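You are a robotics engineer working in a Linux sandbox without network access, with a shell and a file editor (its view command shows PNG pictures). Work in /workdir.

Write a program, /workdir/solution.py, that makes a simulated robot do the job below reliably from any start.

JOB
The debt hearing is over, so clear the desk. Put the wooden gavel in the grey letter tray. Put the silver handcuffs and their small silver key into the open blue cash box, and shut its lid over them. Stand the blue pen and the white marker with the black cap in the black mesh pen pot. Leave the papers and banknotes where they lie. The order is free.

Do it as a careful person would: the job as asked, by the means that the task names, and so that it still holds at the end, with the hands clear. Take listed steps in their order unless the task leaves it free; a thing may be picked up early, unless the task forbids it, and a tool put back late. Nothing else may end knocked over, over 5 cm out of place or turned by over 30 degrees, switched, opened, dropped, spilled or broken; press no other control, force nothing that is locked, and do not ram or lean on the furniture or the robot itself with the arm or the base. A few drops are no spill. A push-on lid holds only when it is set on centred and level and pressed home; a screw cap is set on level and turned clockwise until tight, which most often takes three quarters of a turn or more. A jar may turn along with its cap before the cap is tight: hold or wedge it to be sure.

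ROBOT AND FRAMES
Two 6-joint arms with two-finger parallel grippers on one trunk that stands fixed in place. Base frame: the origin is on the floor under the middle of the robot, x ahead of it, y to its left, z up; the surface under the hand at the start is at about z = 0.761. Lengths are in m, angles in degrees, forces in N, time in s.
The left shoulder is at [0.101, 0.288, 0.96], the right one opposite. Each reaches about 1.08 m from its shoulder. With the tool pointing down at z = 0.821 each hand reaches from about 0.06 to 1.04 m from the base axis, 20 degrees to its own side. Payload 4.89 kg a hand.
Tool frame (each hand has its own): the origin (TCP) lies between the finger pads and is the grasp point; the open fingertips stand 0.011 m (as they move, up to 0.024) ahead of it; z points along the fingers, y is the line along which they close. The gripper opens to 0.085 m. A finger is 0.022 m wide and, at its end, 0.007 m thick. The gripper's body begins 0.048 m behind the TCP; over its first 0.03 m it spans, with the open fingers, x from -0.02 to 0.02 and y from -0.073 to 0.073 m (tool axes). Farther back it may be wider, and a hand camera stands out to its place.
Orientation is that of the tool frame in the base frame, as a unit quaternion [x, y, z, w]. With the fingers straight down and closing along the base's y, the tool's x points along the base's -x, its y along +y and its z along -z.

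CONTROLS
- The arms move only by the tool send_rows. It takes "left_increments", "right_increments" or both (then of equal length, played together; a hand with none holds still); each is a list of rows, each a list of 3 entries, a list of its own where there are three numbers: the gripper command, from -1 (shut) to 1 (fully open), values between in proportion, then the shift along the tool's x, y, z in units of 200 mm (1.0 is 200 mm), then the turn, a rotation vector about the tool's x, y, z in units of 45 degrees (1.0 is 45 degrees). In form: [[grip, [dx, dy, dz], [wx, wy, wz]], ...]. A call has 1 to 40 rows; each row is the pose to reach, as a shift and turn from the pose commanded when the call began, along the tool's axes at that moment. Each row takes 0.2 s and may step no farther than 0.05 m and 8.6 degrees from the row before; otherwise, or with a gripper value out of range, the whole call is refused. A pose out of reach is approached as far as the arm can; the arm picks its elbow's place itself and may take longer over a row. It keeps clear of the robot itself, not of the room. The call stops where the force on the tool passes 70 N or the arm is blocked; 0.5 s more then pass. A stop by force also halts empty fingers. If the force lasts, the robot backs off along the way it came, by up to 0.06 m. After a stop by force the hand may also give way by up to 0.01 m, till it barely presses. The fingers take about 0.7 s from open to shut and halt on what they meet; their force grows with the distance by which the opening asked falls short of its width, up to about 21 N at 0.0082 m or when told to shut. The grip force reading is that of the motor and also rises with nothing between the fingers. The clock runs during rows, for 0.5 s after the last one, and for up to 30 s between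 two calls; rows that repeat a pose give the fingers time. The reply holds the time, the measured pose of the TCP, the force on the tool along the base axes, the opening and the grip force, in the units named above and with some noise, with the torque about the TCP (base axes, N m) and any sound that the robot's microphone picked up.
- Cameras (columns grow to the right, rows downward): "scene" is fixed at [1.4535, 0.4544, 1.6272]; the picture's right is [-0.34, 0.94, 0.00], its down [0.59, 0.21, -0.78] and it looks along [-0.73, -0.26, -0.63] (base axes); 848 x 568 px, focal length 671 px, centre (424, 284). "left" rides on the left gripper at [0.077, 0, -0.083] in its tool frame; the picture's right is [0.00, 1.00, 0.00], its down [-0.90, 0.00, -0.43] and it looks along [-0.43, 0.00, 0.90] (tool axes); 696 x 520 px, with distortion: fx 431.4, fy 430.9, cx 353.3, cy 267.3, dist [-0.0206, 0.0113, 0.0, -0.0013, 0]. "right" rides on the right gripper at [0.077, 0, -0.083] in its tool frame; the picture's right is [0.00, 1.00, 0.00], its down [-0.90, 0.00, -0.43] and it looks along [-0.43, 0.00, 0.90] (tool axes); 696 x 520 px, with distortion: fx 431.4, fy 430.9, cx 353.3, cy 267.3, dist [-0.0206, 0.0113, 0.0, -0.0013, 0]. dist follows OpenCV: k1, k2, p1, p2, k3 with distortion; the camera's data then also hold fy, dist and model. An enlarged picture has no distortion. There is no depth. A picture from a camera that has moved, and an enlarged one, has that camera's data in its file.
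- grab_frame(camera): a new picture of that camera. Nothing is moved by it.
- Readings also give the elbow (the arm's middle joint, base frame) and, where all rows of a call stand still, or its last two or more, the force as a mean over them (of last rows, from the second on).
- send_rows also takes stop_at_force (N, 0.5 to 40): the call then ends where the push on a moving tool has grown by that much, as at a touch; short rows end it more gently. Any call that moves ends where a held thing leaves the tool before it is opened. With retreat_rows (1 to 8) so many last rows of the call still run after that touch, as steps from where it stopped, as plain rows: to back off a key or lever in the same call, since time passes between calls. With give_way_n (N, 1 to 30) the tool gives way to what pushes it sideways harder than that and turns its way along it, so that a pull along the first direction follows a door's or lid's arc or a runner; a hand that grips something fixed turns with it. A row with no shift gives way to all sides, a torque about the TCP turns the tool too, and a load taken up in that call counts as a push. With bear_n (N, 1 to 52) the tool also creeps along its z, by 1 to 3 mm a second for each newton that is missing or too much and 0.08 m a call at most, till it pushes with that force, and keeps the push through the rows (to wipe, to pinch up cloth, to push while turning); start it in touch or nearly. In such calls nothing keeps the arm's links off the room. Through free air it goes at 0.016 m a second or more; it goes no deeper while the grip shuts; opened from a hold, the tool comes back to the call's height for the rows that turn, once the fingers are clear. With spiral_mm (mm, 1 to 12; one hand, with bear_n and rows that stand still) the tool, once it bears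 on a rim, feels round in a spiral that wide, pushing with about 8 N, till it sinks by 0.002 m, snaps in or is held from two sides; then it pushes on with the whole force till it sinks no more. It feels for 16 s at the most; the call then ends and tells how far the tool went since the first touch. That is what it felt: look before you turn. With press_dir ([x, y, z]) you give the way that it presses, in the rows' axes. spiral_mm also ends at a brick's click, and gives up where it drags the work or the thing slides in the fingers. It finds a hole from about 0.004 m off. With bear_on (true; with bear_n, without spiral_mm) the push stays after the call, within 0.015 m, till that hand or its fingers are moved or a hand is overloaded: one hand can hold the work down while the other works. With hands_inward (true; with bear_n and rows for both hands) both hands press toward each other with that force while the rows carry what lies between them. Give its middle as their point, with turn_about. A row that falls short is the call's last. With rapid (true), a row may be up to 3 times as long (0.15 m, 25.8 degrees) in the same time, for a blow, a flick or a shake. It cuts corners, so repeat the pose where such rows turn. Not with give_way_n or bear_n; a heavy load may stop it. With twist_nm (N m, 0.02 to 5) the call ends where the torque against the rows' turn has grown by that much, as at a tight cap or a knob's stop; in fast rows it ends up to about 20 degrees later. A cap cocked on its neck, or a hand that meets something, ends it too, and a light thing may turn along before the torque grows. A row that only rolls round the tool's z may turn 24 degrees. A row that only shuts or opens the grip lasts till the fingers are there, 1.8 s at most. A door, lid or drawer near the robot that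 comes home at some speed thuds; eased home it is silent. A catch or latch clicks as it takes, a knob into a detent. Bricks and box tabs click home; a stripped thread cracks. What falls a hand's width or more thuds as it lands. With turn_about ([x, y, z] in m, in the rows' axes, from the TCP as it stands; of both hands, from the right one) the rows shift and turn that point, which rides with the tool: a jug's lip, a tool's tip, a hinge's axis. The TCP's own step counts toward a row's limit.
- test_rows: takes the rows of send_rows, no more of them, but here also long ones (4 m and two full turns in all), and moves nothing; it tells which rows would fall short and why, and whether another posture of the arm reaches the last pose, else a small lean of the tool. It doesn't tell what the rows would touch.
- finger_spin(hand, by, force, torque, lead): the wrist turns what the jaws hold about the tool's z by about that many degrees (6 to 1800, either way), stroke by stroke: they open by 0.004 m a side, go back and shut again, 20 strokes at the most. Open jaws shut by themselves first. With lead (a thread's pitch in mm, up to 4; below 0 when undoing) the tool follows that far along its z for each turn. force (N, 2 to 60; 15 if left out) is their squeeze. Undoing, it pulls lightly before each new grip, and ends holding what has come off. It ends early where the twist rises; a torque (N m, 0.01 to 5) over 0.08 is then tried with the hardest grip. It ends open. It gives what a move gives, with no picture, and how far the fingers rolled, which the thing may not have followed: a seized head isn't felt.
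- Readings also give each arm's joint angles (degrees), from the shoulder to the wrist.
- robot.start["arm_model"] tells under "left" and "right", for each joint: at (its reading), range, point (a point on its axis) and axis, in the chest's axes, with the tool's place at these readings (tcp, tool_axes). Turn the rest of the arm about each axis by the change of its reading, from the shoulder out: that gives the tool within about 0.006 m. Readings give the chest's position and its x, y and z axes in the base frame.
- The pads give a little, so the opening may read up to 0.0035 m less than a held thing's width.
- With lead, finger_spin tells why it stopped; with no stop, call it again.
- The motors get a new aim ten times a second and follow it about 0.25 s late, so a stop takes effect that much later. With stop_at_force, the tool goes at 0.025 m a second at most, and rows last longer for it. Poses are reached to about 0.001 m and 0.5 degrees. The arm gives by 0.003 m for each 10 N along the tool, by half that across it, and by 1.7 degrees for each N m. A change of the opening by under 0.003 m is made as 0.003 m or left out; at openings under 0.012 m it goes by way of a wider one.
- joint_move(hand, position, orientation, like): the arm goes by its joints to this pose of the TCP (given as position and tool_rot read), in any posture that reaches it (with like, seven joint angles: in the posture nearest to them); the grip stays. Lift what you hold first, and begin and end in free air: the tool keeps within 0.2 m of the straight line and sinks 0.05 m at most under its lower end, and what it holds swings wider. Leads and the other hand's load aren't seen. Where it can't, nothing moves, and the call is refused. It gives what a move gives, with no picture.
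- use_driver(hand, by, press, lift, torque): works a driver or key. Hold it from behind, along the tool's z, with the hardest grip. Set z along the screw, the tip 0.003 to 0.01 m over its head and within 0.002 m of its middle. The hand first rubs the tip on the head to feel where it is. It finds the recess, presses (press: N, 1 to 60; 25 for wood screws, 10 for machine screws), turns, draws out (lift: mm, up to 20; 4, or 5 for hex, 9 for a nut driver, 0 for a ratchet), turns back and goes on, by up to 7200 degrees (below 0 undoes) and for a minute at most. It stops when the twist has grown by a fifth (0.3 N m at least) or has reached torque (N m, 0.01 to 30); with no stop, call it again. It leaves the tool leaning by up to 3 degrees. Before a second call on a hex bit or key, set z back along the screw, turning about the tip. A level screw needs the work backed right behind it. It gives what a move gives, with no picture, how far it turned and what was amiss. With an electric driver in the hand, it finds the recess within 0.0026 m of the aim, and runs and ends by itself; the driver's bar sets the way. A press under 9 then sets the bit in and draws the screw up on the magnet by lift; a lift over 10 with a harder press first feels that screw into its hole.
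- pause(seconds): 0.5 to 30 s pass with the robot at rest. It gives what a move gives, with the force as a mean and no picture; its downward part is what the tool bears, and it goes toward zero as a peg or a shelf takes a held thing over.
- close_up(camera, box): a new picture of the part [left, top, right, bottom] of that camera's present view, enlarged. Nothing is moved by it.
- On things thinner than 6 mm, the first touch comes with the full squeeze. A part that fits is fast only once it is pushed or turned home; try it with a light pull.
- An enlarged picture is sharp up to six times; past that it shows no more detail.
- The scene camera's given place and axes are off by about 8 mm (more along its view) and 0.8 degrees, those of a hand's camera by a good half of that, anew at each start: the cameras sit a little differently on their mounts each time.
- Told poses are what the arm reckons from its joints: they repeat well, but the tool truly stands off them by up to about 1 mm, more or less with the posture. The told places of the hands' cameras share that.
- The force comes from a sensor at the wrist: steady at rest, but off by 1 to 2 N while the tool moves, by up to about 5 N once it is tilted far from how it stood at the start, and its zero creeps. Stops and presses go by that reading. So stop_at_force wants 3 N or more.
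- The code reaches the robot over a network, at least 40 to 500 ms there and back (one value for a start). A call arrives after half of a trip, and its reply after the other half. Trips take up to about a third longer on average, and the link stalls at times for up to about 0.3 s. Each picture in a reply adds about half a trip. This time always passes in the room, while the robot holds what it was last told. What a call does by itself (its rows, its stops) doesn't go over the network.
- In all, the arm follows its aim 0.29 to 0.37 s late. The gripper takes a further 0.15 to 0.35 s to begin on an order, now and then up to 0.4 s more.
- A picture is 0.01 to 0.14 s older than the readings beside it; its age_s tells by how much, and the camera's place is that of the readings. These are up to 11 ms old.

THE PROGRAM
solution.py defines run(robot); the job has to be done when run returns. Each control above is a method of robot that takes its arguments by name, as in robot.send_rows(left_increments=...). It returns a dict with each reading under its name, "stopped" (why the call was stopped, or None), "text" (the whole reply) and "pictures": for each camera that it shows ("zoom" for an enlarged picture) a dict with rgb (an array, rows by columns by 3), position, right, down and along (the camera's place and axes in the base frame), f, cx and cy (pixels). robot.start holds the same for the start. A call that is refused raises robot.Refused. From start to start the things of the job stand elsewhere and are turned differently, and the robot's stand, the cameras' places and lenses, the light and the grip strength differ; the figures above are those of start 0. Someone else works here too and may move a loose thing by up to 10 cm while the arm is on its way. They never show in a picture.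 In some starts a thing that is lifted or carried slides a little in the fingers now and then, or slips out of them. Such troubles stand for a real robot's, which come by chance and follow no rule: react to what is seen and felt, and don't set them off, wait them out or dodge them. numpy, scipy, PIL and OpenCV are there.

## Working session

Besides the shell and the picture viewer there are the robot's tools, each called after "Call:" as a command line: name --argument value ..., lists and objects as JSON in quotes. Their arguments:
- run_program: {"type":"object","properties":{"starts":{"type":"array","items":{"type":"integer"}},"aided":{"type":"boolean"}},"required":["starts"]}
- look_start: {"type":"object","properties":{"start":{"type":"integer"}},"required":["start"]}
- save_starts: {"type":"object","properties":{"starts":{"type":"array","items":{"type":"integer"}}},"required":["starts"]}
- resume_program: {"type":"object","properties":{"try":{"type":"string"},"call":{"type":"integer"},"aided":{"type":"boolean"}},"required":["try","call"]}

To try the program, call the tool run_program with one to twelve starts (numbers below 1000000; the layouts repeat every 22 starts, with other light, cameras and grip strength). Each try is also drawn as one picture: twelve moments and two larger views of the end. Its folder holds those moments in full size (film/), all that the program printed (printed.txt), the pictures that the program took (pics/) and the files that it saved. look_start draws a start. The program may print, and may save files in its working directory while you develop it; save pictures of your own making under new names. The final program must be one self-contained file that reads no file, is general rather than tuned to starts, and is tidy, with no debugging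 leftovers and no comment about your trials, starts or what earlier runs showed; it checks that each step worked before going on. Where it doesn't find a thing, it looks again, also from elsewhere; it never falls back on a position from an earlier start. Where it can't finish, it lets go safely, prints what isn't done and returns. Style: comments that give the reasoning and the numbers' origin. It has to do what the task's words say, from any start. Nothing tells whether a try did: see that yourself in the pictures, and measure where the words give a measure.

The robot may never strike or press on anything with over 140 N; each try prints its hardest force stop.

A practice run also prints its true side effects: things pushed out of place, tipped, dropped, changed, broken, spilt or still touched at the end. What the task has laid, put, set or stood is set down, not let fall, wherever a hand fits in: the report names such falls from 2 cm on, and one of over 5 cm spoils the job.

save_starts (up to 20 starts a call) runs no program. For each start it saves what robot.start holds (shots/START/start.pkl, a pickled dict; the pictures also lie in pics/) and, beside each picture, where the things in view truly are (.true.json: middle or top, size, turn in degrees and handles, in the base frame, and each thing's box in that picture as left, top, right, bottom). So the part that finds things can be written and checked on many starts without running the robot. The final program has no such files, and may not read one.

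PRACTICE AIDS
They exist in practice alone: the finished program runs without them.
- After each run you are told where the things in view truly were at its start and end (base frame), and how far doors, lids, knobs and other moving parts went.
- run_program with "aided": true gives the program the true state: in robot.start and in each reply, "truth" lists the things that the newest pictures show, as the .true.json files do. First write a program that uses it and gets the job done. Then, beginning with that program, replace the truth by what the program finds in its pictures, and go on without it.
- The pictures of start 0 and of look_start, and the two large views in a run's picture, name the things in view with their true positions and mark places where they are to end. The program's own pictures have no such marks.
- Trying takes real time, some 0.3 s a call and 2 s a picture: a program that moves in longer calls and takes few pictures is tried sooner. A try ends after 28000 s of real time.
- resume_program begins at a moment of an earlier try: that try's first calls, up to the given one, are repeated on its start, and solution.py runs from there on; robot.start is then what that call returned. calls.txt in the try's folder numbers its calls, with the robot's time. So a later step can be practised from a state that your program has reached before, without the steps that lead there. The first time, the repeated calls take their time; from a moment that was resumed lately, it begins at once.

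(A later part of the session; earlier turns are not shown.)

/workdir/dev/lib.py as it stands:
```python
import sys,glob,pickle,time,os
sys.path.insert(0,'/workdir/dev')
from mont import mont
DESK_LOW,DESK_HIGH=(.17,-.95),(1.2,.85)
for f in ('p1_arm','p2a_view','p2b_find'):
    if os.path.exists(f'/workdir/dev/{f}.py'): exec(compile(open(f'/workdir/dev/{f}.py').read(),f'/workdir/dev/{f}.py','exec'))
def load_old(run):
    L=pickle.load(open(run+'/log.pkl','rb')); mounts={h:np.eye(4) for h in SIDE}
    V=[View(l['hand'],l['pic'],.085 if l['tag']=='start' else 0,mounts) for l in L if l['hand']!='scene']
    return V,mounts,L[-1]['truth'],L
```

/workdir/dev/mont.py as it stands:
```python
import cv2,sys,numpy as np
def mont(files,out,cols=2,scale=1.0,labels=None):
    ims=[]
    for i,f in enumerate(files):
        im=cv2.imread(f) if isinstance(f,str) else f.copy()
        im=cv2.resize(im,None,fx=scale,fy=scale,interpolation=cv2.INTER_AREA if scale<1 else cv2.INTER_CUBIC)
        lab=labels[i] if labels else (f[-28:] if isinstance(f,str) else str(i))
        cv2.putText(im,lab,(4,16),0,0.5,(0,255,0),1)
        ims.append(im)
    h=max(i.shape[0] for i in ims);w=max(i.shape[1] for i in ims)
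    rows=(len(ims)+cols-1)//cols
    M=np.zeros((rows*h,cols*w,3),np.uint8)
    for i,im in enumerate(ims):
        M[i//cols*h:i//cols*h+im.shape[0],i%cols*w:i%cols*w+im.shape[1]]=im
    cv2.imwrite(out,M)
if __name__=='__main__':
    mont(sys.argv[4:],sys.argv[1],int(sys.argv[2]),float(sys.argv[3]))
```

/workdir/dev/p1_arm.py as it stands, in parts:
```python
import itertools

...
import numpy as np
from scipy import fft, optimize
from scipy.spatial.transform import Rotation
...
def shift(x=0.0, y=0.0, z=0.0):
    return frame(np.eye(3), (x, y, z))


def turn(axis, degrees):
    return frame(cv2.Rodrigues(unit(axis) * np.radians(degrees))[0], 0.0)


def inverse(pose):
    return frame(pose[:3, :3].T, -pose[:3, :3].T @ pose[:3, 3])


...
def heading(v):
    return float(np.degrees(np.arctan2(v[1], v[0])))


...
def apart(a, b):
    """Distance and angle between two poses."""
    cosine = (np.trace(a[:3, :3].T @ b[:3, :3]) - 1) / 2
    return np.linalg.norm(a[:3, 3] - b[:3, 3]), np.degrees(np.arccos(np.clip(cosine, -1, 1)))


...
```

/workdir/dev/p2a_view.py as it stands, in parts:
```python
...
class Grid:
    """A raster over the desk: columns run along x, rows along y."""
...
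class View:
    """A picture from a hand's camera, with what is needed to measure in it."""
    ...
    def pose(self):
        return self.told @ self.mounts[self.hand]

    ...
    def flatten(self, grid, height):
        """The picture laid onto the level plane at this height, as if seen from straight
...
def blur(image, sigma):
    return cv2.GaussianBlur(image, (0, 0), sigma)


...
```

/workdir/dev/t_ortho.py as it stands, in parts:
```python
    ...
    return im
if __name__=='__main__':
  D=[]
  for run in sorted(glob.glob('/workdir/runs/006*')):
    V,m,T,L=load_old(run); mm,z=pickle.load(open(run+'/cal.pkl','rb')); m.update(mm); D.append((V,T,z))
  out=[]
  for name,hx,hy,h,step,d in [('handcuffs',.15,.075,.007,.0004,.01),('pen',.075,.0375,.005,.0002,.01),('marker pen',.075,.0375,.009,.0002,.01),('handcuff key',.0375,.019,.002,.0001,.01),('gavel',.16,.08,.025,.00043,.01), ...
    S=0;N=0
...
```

View /workdir/dev/m1.png

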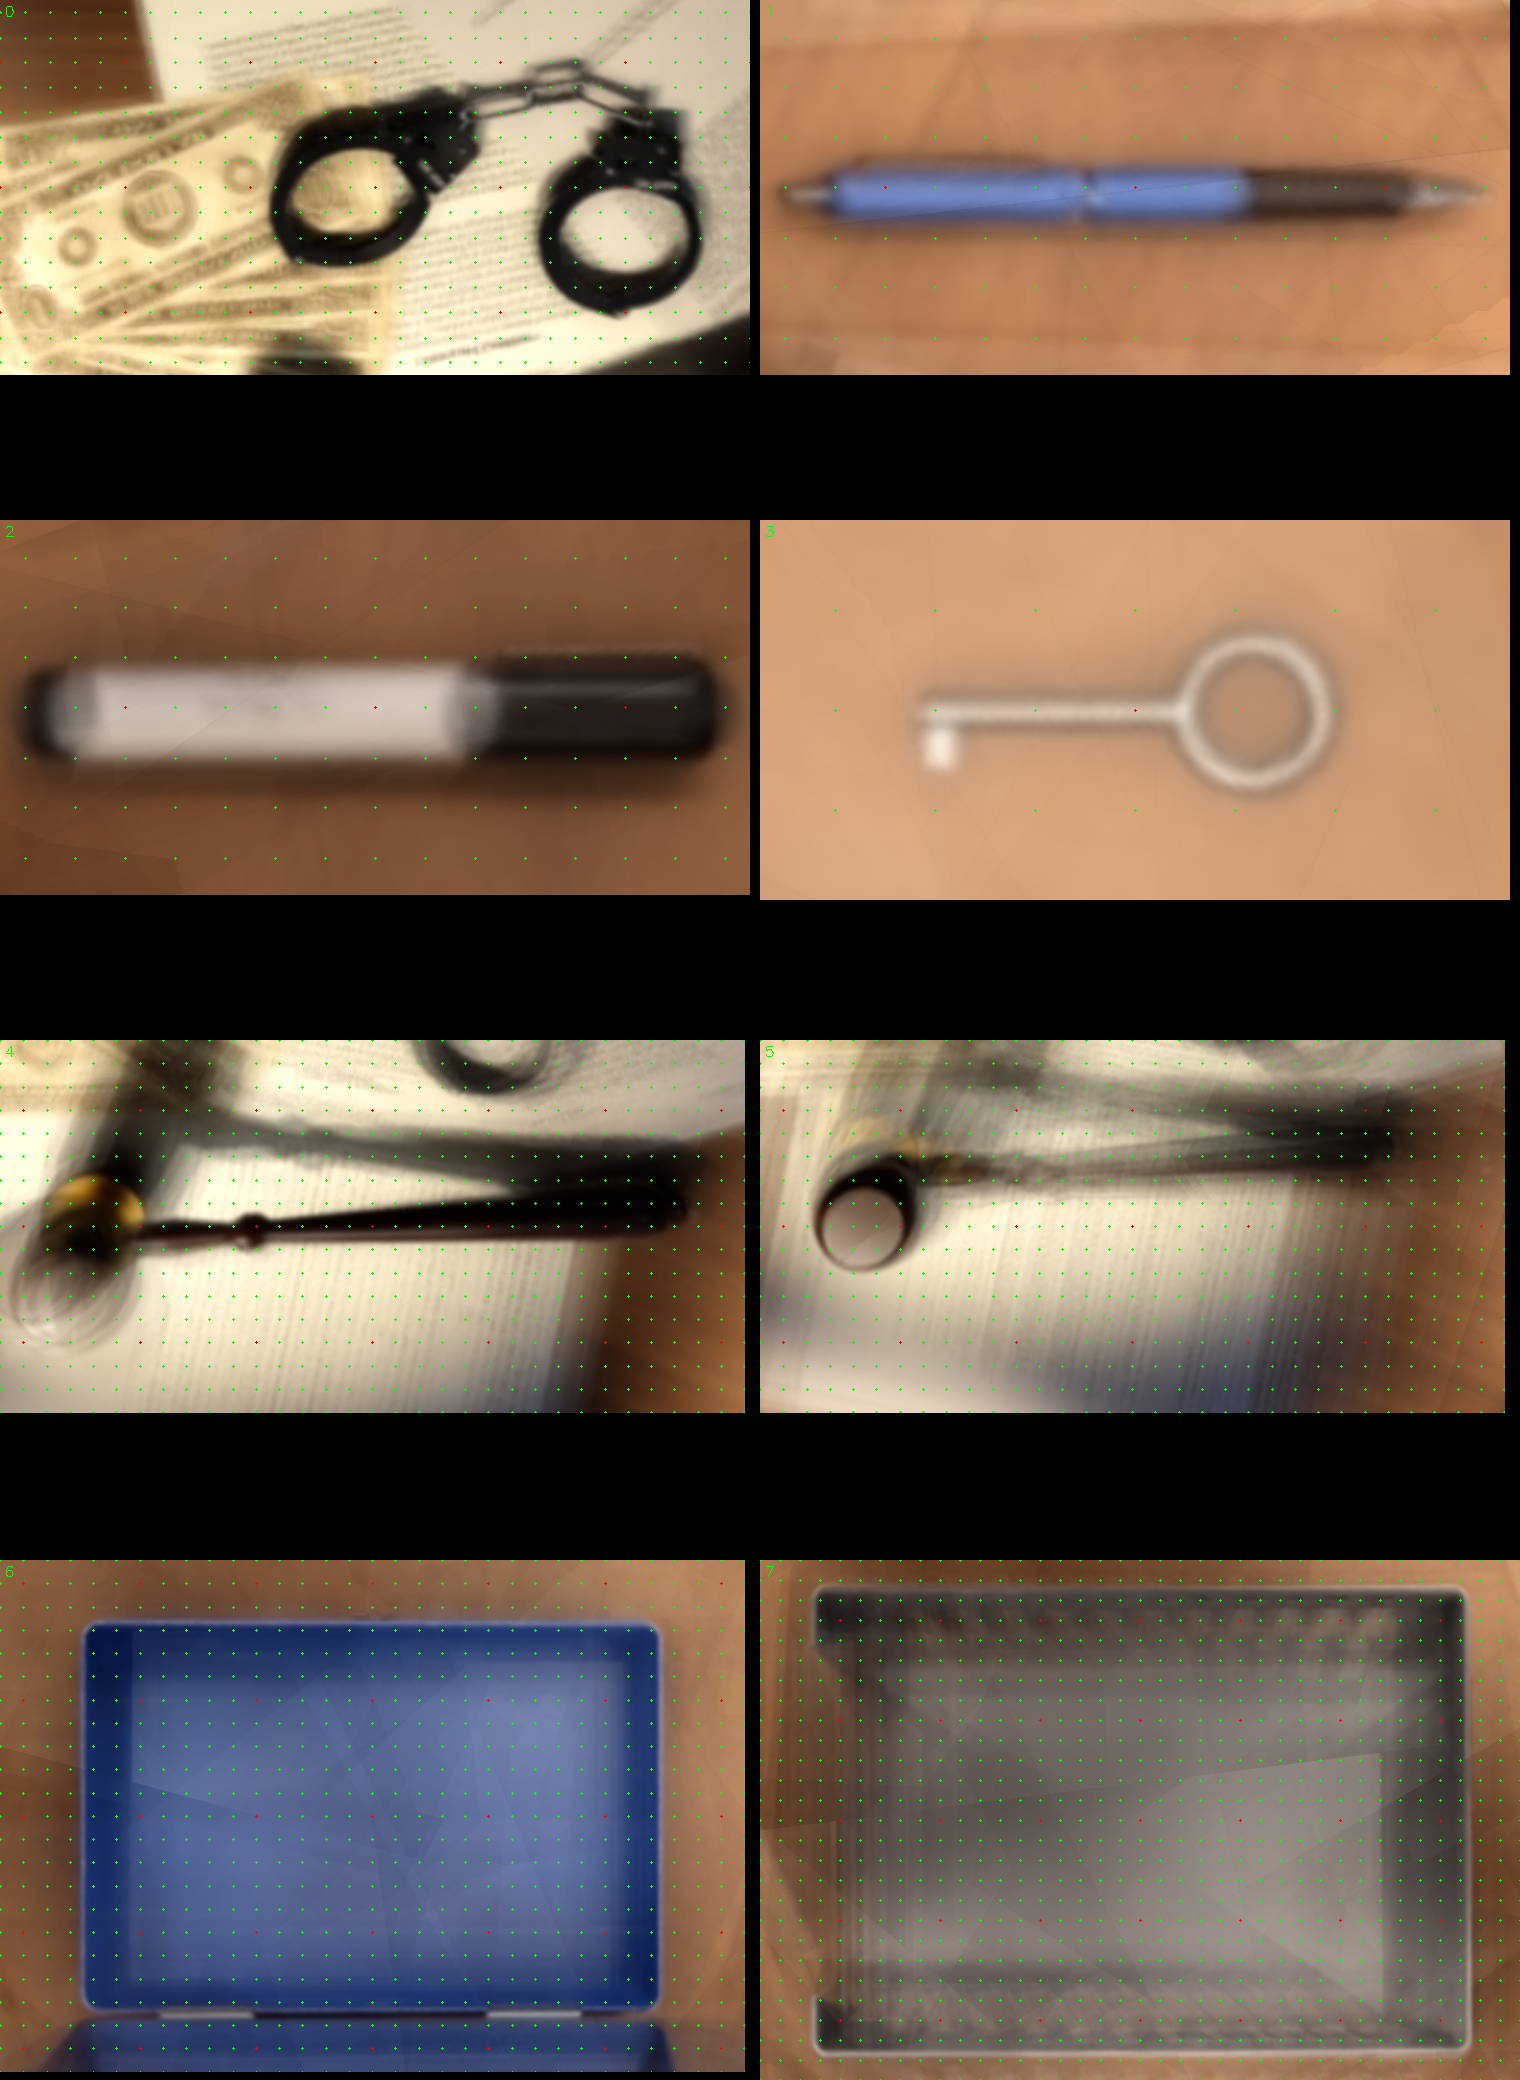

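```bash
cd /workdir/dev; sed -i 's/from scipy import fft, optimize/from scipy import ndimage, optimize/' p1_arm.py
cat > p2b_find.py <<'E'

# ---------------------------------------------------------------------------
# Finding things
#
# Shadows here are pitch black and steel looks dark or bright with the angle, so
# no single picture can be trusted. Each thing is a set of marks at known heights
# ("an edge runs here", "this spot is blue"). The views are laid onto the plane of
# each height and averaged; only what truly is at that height lines up.
# ---------------------------------------------------------------------------

def ramp(values, zero, one):
    return np.clip((values - zero) / (one - zero), 0, 1)


def warmth(rgb):
    """Red against blue: wood 0.25 to 0.55, paper and glare 0.15, steel 0, blue paint below -0.2."""
    return (rgb[..., 0] - rgb[..., 2]) / (rgb[..., 0] + rgb[..., 2] + 16)


def edge_cue(rgb):
    """Edges as complex numbers: strength up to 1 and twice the angle across the edge, so that
    dark on bright equals bright on dark. Half strength is 5 % a cell, above the wood's grain."""
    light = blur(np.log(rgb + 25), 0.6)
    along_x, along_y = (cv2.Sobel(light, cv2.CV_32F, *order, scale=1 / 8) for order in ((1, 0), (0, 1)))
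    mean = np.full((1, 3), 1 / 3)
    xx, yy, xy = (blur(cv2.transform(product, mean), 0.6)
                  for product in (along_x ** 2, along_y ** 2, along_x * along_y))
    return (xx - yy + 2j * xy) / (xx + yy + 0.05 ** 2)


CUES = {
    "edge": edge_cue,
    "blue": lambda rgb: ramp(warmth(rgb), -0.06, -0.2),
    "wood": lambda rgb: ramp(warmth(rgb), 0.1, 0.24),
    "grey": lambda rgb: ramp(np.abs(warmth(rgb)), 0.2, 0.1) * ramp(rgb[..., 1], 8, 25),
    "white": lambda rgb: ramp(np.abs(warmth(rgb)), 0.22, 0.12) * ramp(rgb[..., 2], 35, 90),
    "dark": lambda rgb: ramp(rgb[..., 1], 75, 30),
    "brass": lambda rgb: (ramp((rgb[..., 1] - rgb[..., 2]) / (rgb[..., 0] + 16), 0.36, 0.48)
                          * ramp(rgb[..., 0] - rgb[..., 1], 3, 12)),
}


def trace(corners, spacing):
    """Evenly spaced points on a line through the corners, and the line's direction at each."""
    corners = np.asarray(corners, float) @ (1, 1j)
    marks = np.r_[0, np.cumsum(np.abs(np.diff(corners)))]
    count = max(1, round(marks[-1] / spacing))
    places = (np.arange(count) + 0.5) / count * marks[-1]
    return np.interp(places, marks, corners), np.angle(np.diff(corners))[np.searchsorted(marks, places) - 1]


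def arc(x, y, radius, start=0, end=360):
    angles = np.radians(np.linspace(start, end, 73))
    return np.c_[x + radius * np.cos(angles), y + radius * np.sin(angles)]


def oblong(x, y):
    return [(-x, y), (-x, -y), (x, -y), (x, y), (-x, y)]


def mirrored(line):
    return [line, np.multiply(line, (1, -1))]


class Shape:
    """How a thing looks from above. A part is (cue, height, weight, lines); the positive
    weights add up to 1, the score of a perfect match. `step` is the cell of the first search
    and `least` the score from which a match counts."""

    def __init__(self, step, least, parts):
        self.step, self.least, self.marks = step, least, []
        for cue, height, weight, lines in parts:
            points, angles = map(np.concatenate, zip(*(trace(line, 3 * step) for line in lines)))
            weights = np.full(len(points), weight / len(points), complex)
            self.marks.append((cue, height, points, weights * (-np.exp(2j * angles) if cue == "edge" else 1)))
        self.radius = max(np.abs(points).max() for _, _, points, _ in self.marks)

    def turned(self, yaw):
        spin = np.exp(1j * np.radians(yaw))
        for cue, height, points, weights in self.marks:
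            yield cue, height, points * spin, np.conj(weights * spin ** 2 if cue == "edge" else weights)

    def evidence(self, views, grid, level):
        """The views' mean for each cue and height, and under "seen" where any view reached.
        Near views count for more, and black shadow for next to nothing."""
        maps = {}
        for height in {mark[1] for mark in self.marks}:
            cues = {cue for cue, at, _, _ in self.marks if at == height}
            total, sums = np.zeros(grid.shape, np.float32), dict.fromkeys(cues, 0)
            for view in views:
                rgb, size = view.flatten(grid, level + height)
                if np.isfinite(size).any():
                    lit = cv2.dilate(cv2.max(rgb[..., 0], rgb[..., 2]), np.ones((9, 9), np.uint8))
                    weight = (0.001 / size) ** 2 * (0.02 + ramp(lit, 10, 50))
                    total += weight
                    for cue in cues:
                        sums[cue] = sums[cue] + weight * CUES[cue](rgb)
            maps.update({(cue, height): sums[cue] / (total + 0.02) for cue in cues})
            maps["seen", height] = total / (total + 0.02)
        return maps

    def candidates(self, views, level, low, high, count):
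        """The best few rough places (x, y, yaw), from trying every cell and turn."""
        pad = int(self.radius / self.step) + 2
        grid = Grid(np.subtract(low, pad * self.step), np.add(high, pad * self.step), self.step)
        planes = {key: (np.float32(image.real), np.float32(image.imag))
                  for key, image in self.evidence(views, grid, level).items()}
        rows, columns = np.subtract(grid.shape, 2 * pad)
        yaws = np.linspace(0, 360, 2 * int(1.1 * self.radius / self.step), endpoint=False)
        best, best_yaw = np.full((rows, columns), -1, np.float32), np.zeros((rows, columns))
        for yaw in yaws:
            score = np.zeros((rows, columns), np.float32)
            for cue, height, points, weights in self.turned(yaw):
                for point, weight in zip(np.round(points / self.step) + pad * (1 + 1j), weights):
                    u, v = int(point.real), int(point.imag)
                    for plane, factor in zip(planes[cue, height], (weight.real, -weight.imag)):
                        if factor:
                            cv2.scaleAdd(plane[v:v + rows, u:u + columns], factor, score, score)
            best_yaw[score > best] = yaw
            best = np.maximum(best, score)
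        places = []
        for _ in range(count):
            _, top, _, (u, v) = cv2.minMaxLoc(best)
            if top > 0.05:
                places.append((*grid.place(u + pad, v + pad), best_yaw[v, u]))
            cv2.circle(best, (u, v), pad // 3, -1, cv2.FILLED)
        return places

    def refine(self, views, level, place):
        """Polish a rough place on cells half the size."""
        span = self.radius + 8 * self.step
        grid = Grid(np.subtract(place[:2], span), np.add(place[:2], span), 0.55 * self.step)
        maps = self.evidence(views, grid, level)

        def tally(x, y, yaw, seen=False):
            total = 0.0
            for cue, height, points, weights in self.turned(yaw):
                cells = (points + complex(x - grid.low[0], y - grid.low[1])) / grid.step
                if seen:
                    cue, weights = "seen", np.abs(weights) if cue == "edge" else np.maximum(weights.real, 0)
                total += (ndimage.map_coordinates(maps[cue, height], [cells.imag, cells.real], order=1)
                          @ weights).real
            return total

        scale = np.array([1, 1, np.degrees(1 / self.radius)]) * self.step
        fit = optimize.minimize(lambda v: -tally(*(place + v * scale)), np.zeros(3), method="Nelder-Mead",
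                                options={"initial_simplex": np.vstack([-np.ones(3) / 2, np.eye(3)]),
                                         "xatol": 0.05, "fatol": 1e-3})
        x, y, yaw = place + fit.x * scale
        # What is hidden is not held against a match, as long as most of it is in sight.
        return Match(shift(x, y, level) @ turn(Z, yaw), -fit.fun / max(tally(x, y, yaw, seen=True), 0.7))

    def find(self, views, level, near=None, within=0.14, count=3):
        """Matches, best first, on the whole desk or round a point."""
        low, high = (DESK_LOW, DESK_HIGH) if near is None else (near[:2] - within, near[:2] + within)
        matches = [self.refine(views, level, np.array(place))
                   for place in self.candidates(views, level, low, high, count)]
        return sorted((m for m in matches if m.score >= self.least), key=lambda m: -m.score)


Match = collections.namedtuple("Match", "pose score")

# All sizes were measured in calibrated, flattened pictures. A thing's frame lies on
# the desk under its middle, with x along its length.
BOX_HALF, BOX_RIM, BOX_FLOOR, BOX_TOP = (0.125, 0.084), 0.053, 0.007, 0.082
HINGE, LID_REACH, LID_THICKNESS, LID_OPEN = shift(0, 0.086, 0.054), 0.173, 0.028, 105.0
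TRAY_HALF, TRAY_RIM, TRAY_FLOOR = (0.165, 0.1175), 0.065, 0.004
POT_RADIUS, POT_RIM, POT_FLOOR = 0.04, 0.098, 0.007
GAVEL_HEAD = -0.119  # x of the head's middle; the handle ends at 0.141
KEY_RING = 0.012  # x of the middle of the key's ring

SHAPES = {
    "cash box": Shape(0.005, 0, [
        ("edge", BOX_RIM, 0.35, [oblong(*BOX_HALF)]),
        ("blue", BOX_RIM, 0.3, [oblong(0.118, 0.077)]),
        ("blue", BOX_RIM, -0.2, [oblong(0.137, 0.096)[:4]]),
        # The open lid leans back behind the +y side.
        ("blue", 0.14, 0.1, [[(-0.115, 0.12), (0.115, 0.12)]]),
        ("blue", 0.216, 0.15, [[(-0.115, 0.142), (0.115, 0.142)]]),
        ("edge", 0.216, 0.1, [[(-0.115, 0.13), (0.115, 0.13)]])]),
    "letter tray": Shape(0.005, 0, [
        ("edge", TRAY_RIM, 0.5, mirrored([(-0.164, 0.09), (-0.164, 0.117), (0.164, 0.117), (0.164, 0)])),
        ("edge", 0.02, 0.1, [[(-0.163, -0.08), (-0.163, 0.08)]]),  # the low front
        ("grey", 0.02, 0.4, [oblong(0.145, 0.095), oblong(0.08, 0.04)]),
        ("grey", 0.02, -0.3, [oblong(0.2, 0.15)])]),
    "pen pot": Shape(0.0025, 0, [
        ("edge", POT_RIM - 0.001, 0.55, [arc(0, 0, 0.0392)]),
        ("edge", 0.004, 0.3, [arc(0, 0, 0.039)]),
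        ("grey", 0.004, 0.15, [arc(0, 0, 0.027)])]),
    "pen": Shape(0.002, 0, [
        ("edge", 0.005, 0.4, mirrored([(-0.06, 0.005), (0.055, 0.005), (0.068, 0.002)])),
        ("blue", 0.005, 0.6, [[(-0.061, 0), (0.023, 0)]]),
        ("blue", 0.005, -0.3, [[(0.024, 0), (0.054, 0)], [(-0.074, 0), (-0.062, 0)]]),
        ("blue", 0.005, -0.5, mirrored([(-0.06, 0.011), (0.02, 0.011)])),
        ("wood", 0.005, -0.2, [[(0.025, 0), (0.06, 0)]])]),
    "marker": Shape(0.0025, 0, [
        ("edge", 0.009, 0.35, [oblong(0.067, 0.009)]),
        ("white", 0.009, 0.45, [[(-0.056, 0), (0.015, 0)]]),
        ("dark", 0.009, 0.2, [[(0.025, 0), (0.066, 0)]]),
        ("wood", 0.009, -0.2, [[(0.025, 0), (0.066, 0)], [(-0.066, 0), (-0.058, 0)]]),
        ("white", 0.009, -0.25, mirrored([(-0.056, 0.016), (0.015, 0.016)]))]),
    "key": Shape(0.001, 0, [
        ("edge", 0.002, 0.65, [arc(KEY_RING, 0, 0.007, -160, 160)]),
        ("edge", 0.002, 0.35, [[(-0.02, 0), (0.004, 0)]]),
        ("edge", 0.002, -0.25, mirrored([(-0.013, 0.007), (-0.001, 0.007)]))]),
    # One of the two cuffs, about the middle of its ring, with the lock toward +x.
    "cuff": Shape(0.002, 0, [
        ("edge", 0.006, 0.45, [arc(0, 0, 0.031, 45, 315)]),
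        ("edge", 0.006, 0.35, [arc(0, 0, 0.022)]),
        ("edge", 0.006, 0.2, mirrored([(0.028, 0.018), (0.05, 0.014), (0.05, 0.004)]))]),
    # Head upright, the handle sloping down from its middle.
    "gavel": Shape(0.003, 0, [
        ("edge", 0.066, 0.15, [arc(GAVEL_HEAD + 0.003, 0, 0.02)]),
        ("brass", 0.033, 0.1, [arc(GAVEL_HEAD, 0, 0.021)]),
        ("edge", 0.033, 0.15, mirrored([(-0.095, 0.005), (-0.04, 0.005)])),
        ("edge", 0.024, 0.2, mirrored([(-0.04, 0.005), (0.04, 0.008)])),
        ("edge", 0.015, 0.15, mirrored([(0.04, 0.008), (0.125, 0.011)])),
        ("dark", 0.033, 0.05, [[(-0.095, 0), (-0.04, 0)]]),
        ("dark", 0.024, 0.1, [[(-0.04, 0), (0.04, 0)]]),
        ("dark", 0.015, 0.1, [[(0.04, 0), (0.138, 0)]]),
        ("dark", 0.024, -0.15, mirrored([(-0.07, 0.015), (0.04, 0.017)]))]),
}

E
sed -i 's/^import itertools/import collections\nimport itertools/' p1_arm.py
cat > t_find.py <<'E'
from lib import *
TN={'marker':'marker pen','key':'handcuff key','cuff':'handcuffs'}
def true_pose(T,n):
    t=T.get(TN.get(n,n))
    if t is None: return None
    P=shift(*t['centre'][:2],0)@turn(Z,t['yaw']+(90 if 'tray' in n else 0))
    return P
def err(m,P,n):
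    Ps=[P@shift(-.011,0)@turn(Z,-31),P@shift(.098,.018)@turn(Z,-79)] if n=='cuff' else [P]
    E=min((inverse(p)@m.pose for p in Ps),key=lambda e:np.hypot(*e[:2,3]))
    if np.hypot(*E[:2,3])>.05: return '%.2f@(%.2f,%.2f)'%(m.score,*m.pose[:2,3])
    return '%.2f[%.0f %.0f %.0f]'%(m.score,E[0,3]*1e3,E[1,3]*1e3,heading(E[:3,0]) if n!='pen pot' else 0)
if __name__=='__main__':
  D=[]
  for run in sorted(glob.glob('/workdir/runs/006*')):
    L=pickle.load(open(run+'/log.pkl','rb')); m,z=pickle.load(open(run+'/cal.pkl','rb'))
    D.append((run,[View(l['hand'],l['pic'],.085 if l['tag']=='start' else 0,m) for l in L],L[-1]['truth'],z))
  for n in sys.argv[1:] or SHAPES:
    print(n); t=time.time(); SHAPES[n].least=0
    for run,V,T,z in D:
        P=true_pose(T,n)
        print('  ',run[-2:],' '.join(err(m,P,n) for m in SHAPES[n].find(V,z,count=4)[:3]))
    print('time',(time.time()-t)/len(D))
E
python3 t_find.py
```

```text
cash box
   10 0.87[2 -2 0] 0.81[0 -3 -3] 0.51@(0.49,0.39)
   13 0.83[-1 -2 1] 0.62@(0.42,0.67) 0.54@(0.51,0.63)
   14 0.77[0 -2 -0] 0.47@(0.47,0.48) 0.45@(0.40,0.51)
   15 0.93[-0 1 -0] 0.57@(0.51,0.05) 0.57@(0.41,0.10)
   17 0.81[-1 -1 -0] 0.81[-1 -2 1] 0.53[-38 -0 0]
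   19 0.88[-2 -0 1] 0.88[-0 0 1] 0.88[-1 0 1]
   20 0.80[2 -2 -0] 0.79[2 -2 0] 0.56@(0.29,0.33)
   22 0.86[-1 -2 -0] 0.55@(0.40,0.47) 0.53@(0.41,0.52)
   t3 0.89[-1 -0 1] 0.60[-37 -0 -0] 0.51@(0.54,0.35)
   t5 0.88[1 -0 0] 0.88[-0 -0 0] 0.88[0 -1 -0]
   t8 0.88[-1 -2 1] 0.88[-0 -2 1] 0.88[-1 -2 0]
   t9 0.88[2 -2 0] 0.57[50 -2 0] 0.48@(0.53,0.05)
time 1.1521960695584614
letter trayTraceback (most recent call last):
  File "/workdir/dev/t_find.py", line 22, in <module>
    print('  ',run[-2:],' '.join(err(m,P,n) for m in SHAPES[n].find(V,z,count=4)[:3]))
                        ~~~~~~~~^^^^^^^^^^^^^^^^^^^^^^^^^^^^^^^^^^^^^^^^^^^^^^^^^^^^^
  File "/workdir/dev/t_find.py", line 22, in <genexpr>
    print('  ',run[-2:],' '.join(err(m,P,n) for m in SHAPES[n].find(V,z,count=4)[:3]))
                                 ~~~^^^^^^^
  File "/workdir/dev/t_find.py", line 10, in err
    E=min((inverse(p)@m.pose for p in Ps),key=lambda e:np.hypot(*e[:2,3]))
  File "/workdir/dev/t_find.py", line 10, in <genexpr>
    E=min((inverse(p)@m.pose for p in Ps),key=lambda e:np.hypot(*e[:2,3]))
           ~~~~~~~^^^
  File "/workdir/dev/p1_arm.py", line 42, in inverse
    return frame(pose[:3, :3].T, -pose[:3, :3].T @ pose[:3, 3])
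                 ~~~~^^^^^^^^
TypeError: 'NoneType' object is not subscriptable
```

```bash
cd /workdir/dev; python3 - <<'E'
s=open('t_find.py').read()
s=s.replace("    if t is None: return None\n","    if n=='letter tray': t=dict(T['tray'],centre=T['tray']['top'])\n    if t is None: return np.eye(4)\n")
s=s.replace("print('  ',run[-2:],' '.join(err(m,P,n) for m in SHAPES[n].find(V,z,count=4)[:3]))","print('  ',run[-2:],' '.join(err(m,P,n) for m in SHAPES[n].find(V,z,count=4)[:3 if n=='cuff' else 2]))")
open('t_find.py','w').write(s)
s=open('p2b_find.py').read()
s=s.replace('''        matches = [self.refine(views, level, np.array(place))
                   for place in self.candidates(views, level, low, high, count)]
        return sorted((m for m in matches if m.score >= self.least), key=lambda m: -m.score)
''','''        matches = sorted((self.refine(views, level, np.array(place))
                          for place in self.candidates(views, level, low, high, count)),
                         key=lambda match: -match.score)
        return [match for i, match in enumerate(matches) if match.score >= self.least
                and all(apart(match.pose, better.pose)[0] > self.radius / 4 for better in matches[:i])]
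''')
open('p2b_find.py','w').write(s)
E
python3 t_find.py "letter tray" "pen pot" pen marker key cuff gavel
```

```text
letter tray
   10 0.81[1 -2 -0] 0.64@(0.75,-0.59)
   13 0.79[-1 -2 1] 0.46@(0.59,-0.33)
   14 0.73[2 -1 0] 0.35@(0.96,-0.07)
   15 0.81[2 -2 -0] 0.68@(0.77,-0.74)
   17 0.80[3 -1 1] 0.53@(0.75,-0.60)
   19 0.82[4 2 0] 0.62@(0.80,-0.48)
   20 0.79[1 2 0] 0.49@(0.37,-0.29)
   22 0.81[1 1 0] 0.47@(0.46,-0.31)
   t3 0.77[-1 -0 -1] 0.53@(0.88,-0.58)
   t5 0.80[4 1 -0] 0.53@(0.85,-0.54)
   t8 0.77[2 -1 -0] 0.43@(0.40,-0.33)
   t9 0.84[1 -1 0] 0.40@(1.00,-0.14)
time 1.3045585950215657
pen pot
   10 0.77[-1 -0 0] 0.48@(0.87,-0.69)
   13 0.74[-0 0 0] 0.36@(1.04,-0.19)
   14 0.75[1 1 0] 0.50@(0.91,-0.34)
   15 0.77[-1 0 0] 0.50@(0.80,-0.26)
   17 0.71[1 -0 0] 0.49@(0.90,-0.33)
   19 0.74[0 1 0] 0.44@(0.93,-0.23)
   20 0.72[-0 -1 0] 0.46@(0.95,-0.24)
   22 0.76[0 -0 0] 0.35@(0.81,0.50)
   t3 0.77[0 -0 0] 0.46@(0.98,-0.32)
   t5 0.70[-0 -0 0] 0.34@(0.69,0.61)
   t8 0.80[-1 0 0] 0.25@(1.17,-0.07)
   t9 0.75[-1 1 0] 0.49@(0.90,-0.45)
time 1.1017985145250957
pen
   10 0.67[-1 0 0] 0.53@(0.86,0.77)
   13 0.71[-0 1 -0] 0.52@(0.34,0.73)
   14 0.79[-1 2 -1] 0.60[-39 2 179]
   15 0.86[-1 0 1] 0.63[-34 0 179]
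   17 0.76[-14 4 2] 0.44@(0.37,0.42)
   19 0.89[-0 3 -1] 0.60[-38 4 178]
   20 0.78[-0 0 -1] 0.62[-39 2 178]
   22 0.82[-0 2 -2] 0.73@(0.51,0.65)
   t3 0.79[-4 3 -0] 0.58[-37 2 179]
   t5 0.91[-1 1 0] 0.64[-37 1 179]
   t8 0.63[-14 -5 -7] 0.54@(1.04,-0.31)
   t9 0.90[2 1 0] 0.75[-37 1 178]
time 1.9941534996032715
marker
   10 0.81@(0.91,-0.09) 0.78@(0.92,-0.07)
   13 0.85[5 2 -0] 0.78@(1.01,0.03)
   14 0.86[-0 2 1] 0.78@(0.92,-0.12)
   15 0.78[-1 2 -2] 0.73@(0.94,-0.26)
   17 0.88[1 -0 -2] 0.70@(0.90,-0.10)
   19 0.79[2 3 1] 0.68@(0.92,0.02)
   20 0.79[-2 2 4] 0.71@(0.94,0.00)
   22 0.77[4 0 1] 0.77@(0.98,0.05)
   t3 0.78[1 1 -2] 0.75@(0.96,-0.05)
   t5 0.86[6 2 -3] 0.70@(0.94,0.00)
   t8 0.82[-0 3 4] 0.78@(0.96,-0.23)
   t9 0.89[-2 -1 -1] 0.76@(0.92,-0.20)
time 1.0201873183250427
key
   10 0.47@(0.85,0.41) 0.47@(0.79,0.42)
   13 0.51[0 -1 -1] 0.49@(0.27,0.64)
   14 0.46@(0.18,-0.39) 0.43@(0.83,0.39)
   15 0.56[-1 1 1] 0.48@(0.22,-0.48)
   17 0.41@(0.81,0.41) 0.38@(0.83,0.39)
   19 0.39@(0.82,0.48) 0.39@(0.80,0.48)
   20 0.52[1 0 -6] 0.43@(0.80,0.43)
   22 0.50@(0.85,0.55) 0.47@(0.86,0.52)
   t3 0.49@(1.10,0.35) 0.42@(0.95,-0.31)
   t5 0.49@(0.80,0.44) 0.47@(0.76,0.47)
   t8 0.64[-0 1 0] 0.48@(0.90,0.28)
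   t9 0.61[-0 -1 0] 0.46@(0.26,-0.54)
time 3.539044459660848
cuff
   10 0.63[-0 1 -2] 0.56[-1 1 3] 0.38@(0.83,0.65)
   13 0.59[2 0 5] 0.56[-4 -1 3] 0.41@(0.85,0.76)
   14 0.58[1 -0 5] 0.53[1 3 -5] 0.35@(0.82,0.62)
   15 0.63[-4 0 5] 0.51[2 3 -2] 0.32@(1.14,0.15)
   17 0.63[1 1 -3] 0.56[-2 1 3] 0.34@(0.80,0.63)
   19 0.63[-2 -0 0] 0.60[-1 1 5] 0.44@(1.09,-0.48)
   20 0.62[-0 1 -2] 0.59[2 2 2] 0.42@(0.77,0.71)
   22 0.64[2 1 2] 0.51[4 4 -2] 0.39@(0.79,0.77)
   t3 0.65[-4 -2 4] 0.60[1 2 1] 0.42@(0.76,0.65)
   t5 0.61[-2 -1 3] 0.58[1 -1 6] 0.41@(0.75,0.70)
   t8 0.55[3 5 -9] 0.54[1 -1 -1] 0.36@(0.85,0.25)
   t9 0.59[1 0 -0] 0.56[5 0 2] 0.31@(1.10,0.21)
time 1.4997437198956807
gavel
   10 0.80[-4 0 0] 0.59@(0.26,-0.54)
   13 0.77[-2 -1 -0] 0.59@(0.17,0.42)
   14 0.79[-3 -0 0] 0.56@(0.18,0.41)
   15 0.77[-2 -3 -2] 0.58@(0.18,0.41)
   17 0.80[-3 0 -0] 0.58[38 -3 1]
   19 0.78[-4 -0 0] 0.58[38 -3 1]
   20 0.81[-3 1 -0] 0.59[42 -2 2]
   22 0.79[-3 -1 0] 0.62@(0.28,0.16)
   t3 0.81[-4 1 -0] 0.60@(0.18,0.41)
   t5 0.80[-3 -0 -0] 0.59@(0.18,0.41)
   t8 0.76[-3 0 -1] 0.64@(0.28,-0.08)
   t9 0.76[-3 2 -0] 0.60@(0.40,0.07)
time 2.3270862102508545
```

```bash
cd /workdir && ls dev runs | head -80
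```

```text
dev:
explore1.py
lib.py
m1.png
m2.png
m3.png
mont.py
p1_arm.py
p2a_view.py
p2b_find.py
showlog.py
t_cal.py
t_find.py
t_ortho.py
table.py
x2.py
x3.py
x4.py
x_common.py

runs:
003_start1
004_start21
005_start21
006_start10
006_start13
006_start14
006_start15
006_start17
006_start19
006_start20
006_start22
006_start3
006_start5
006_start8
006_start9
```

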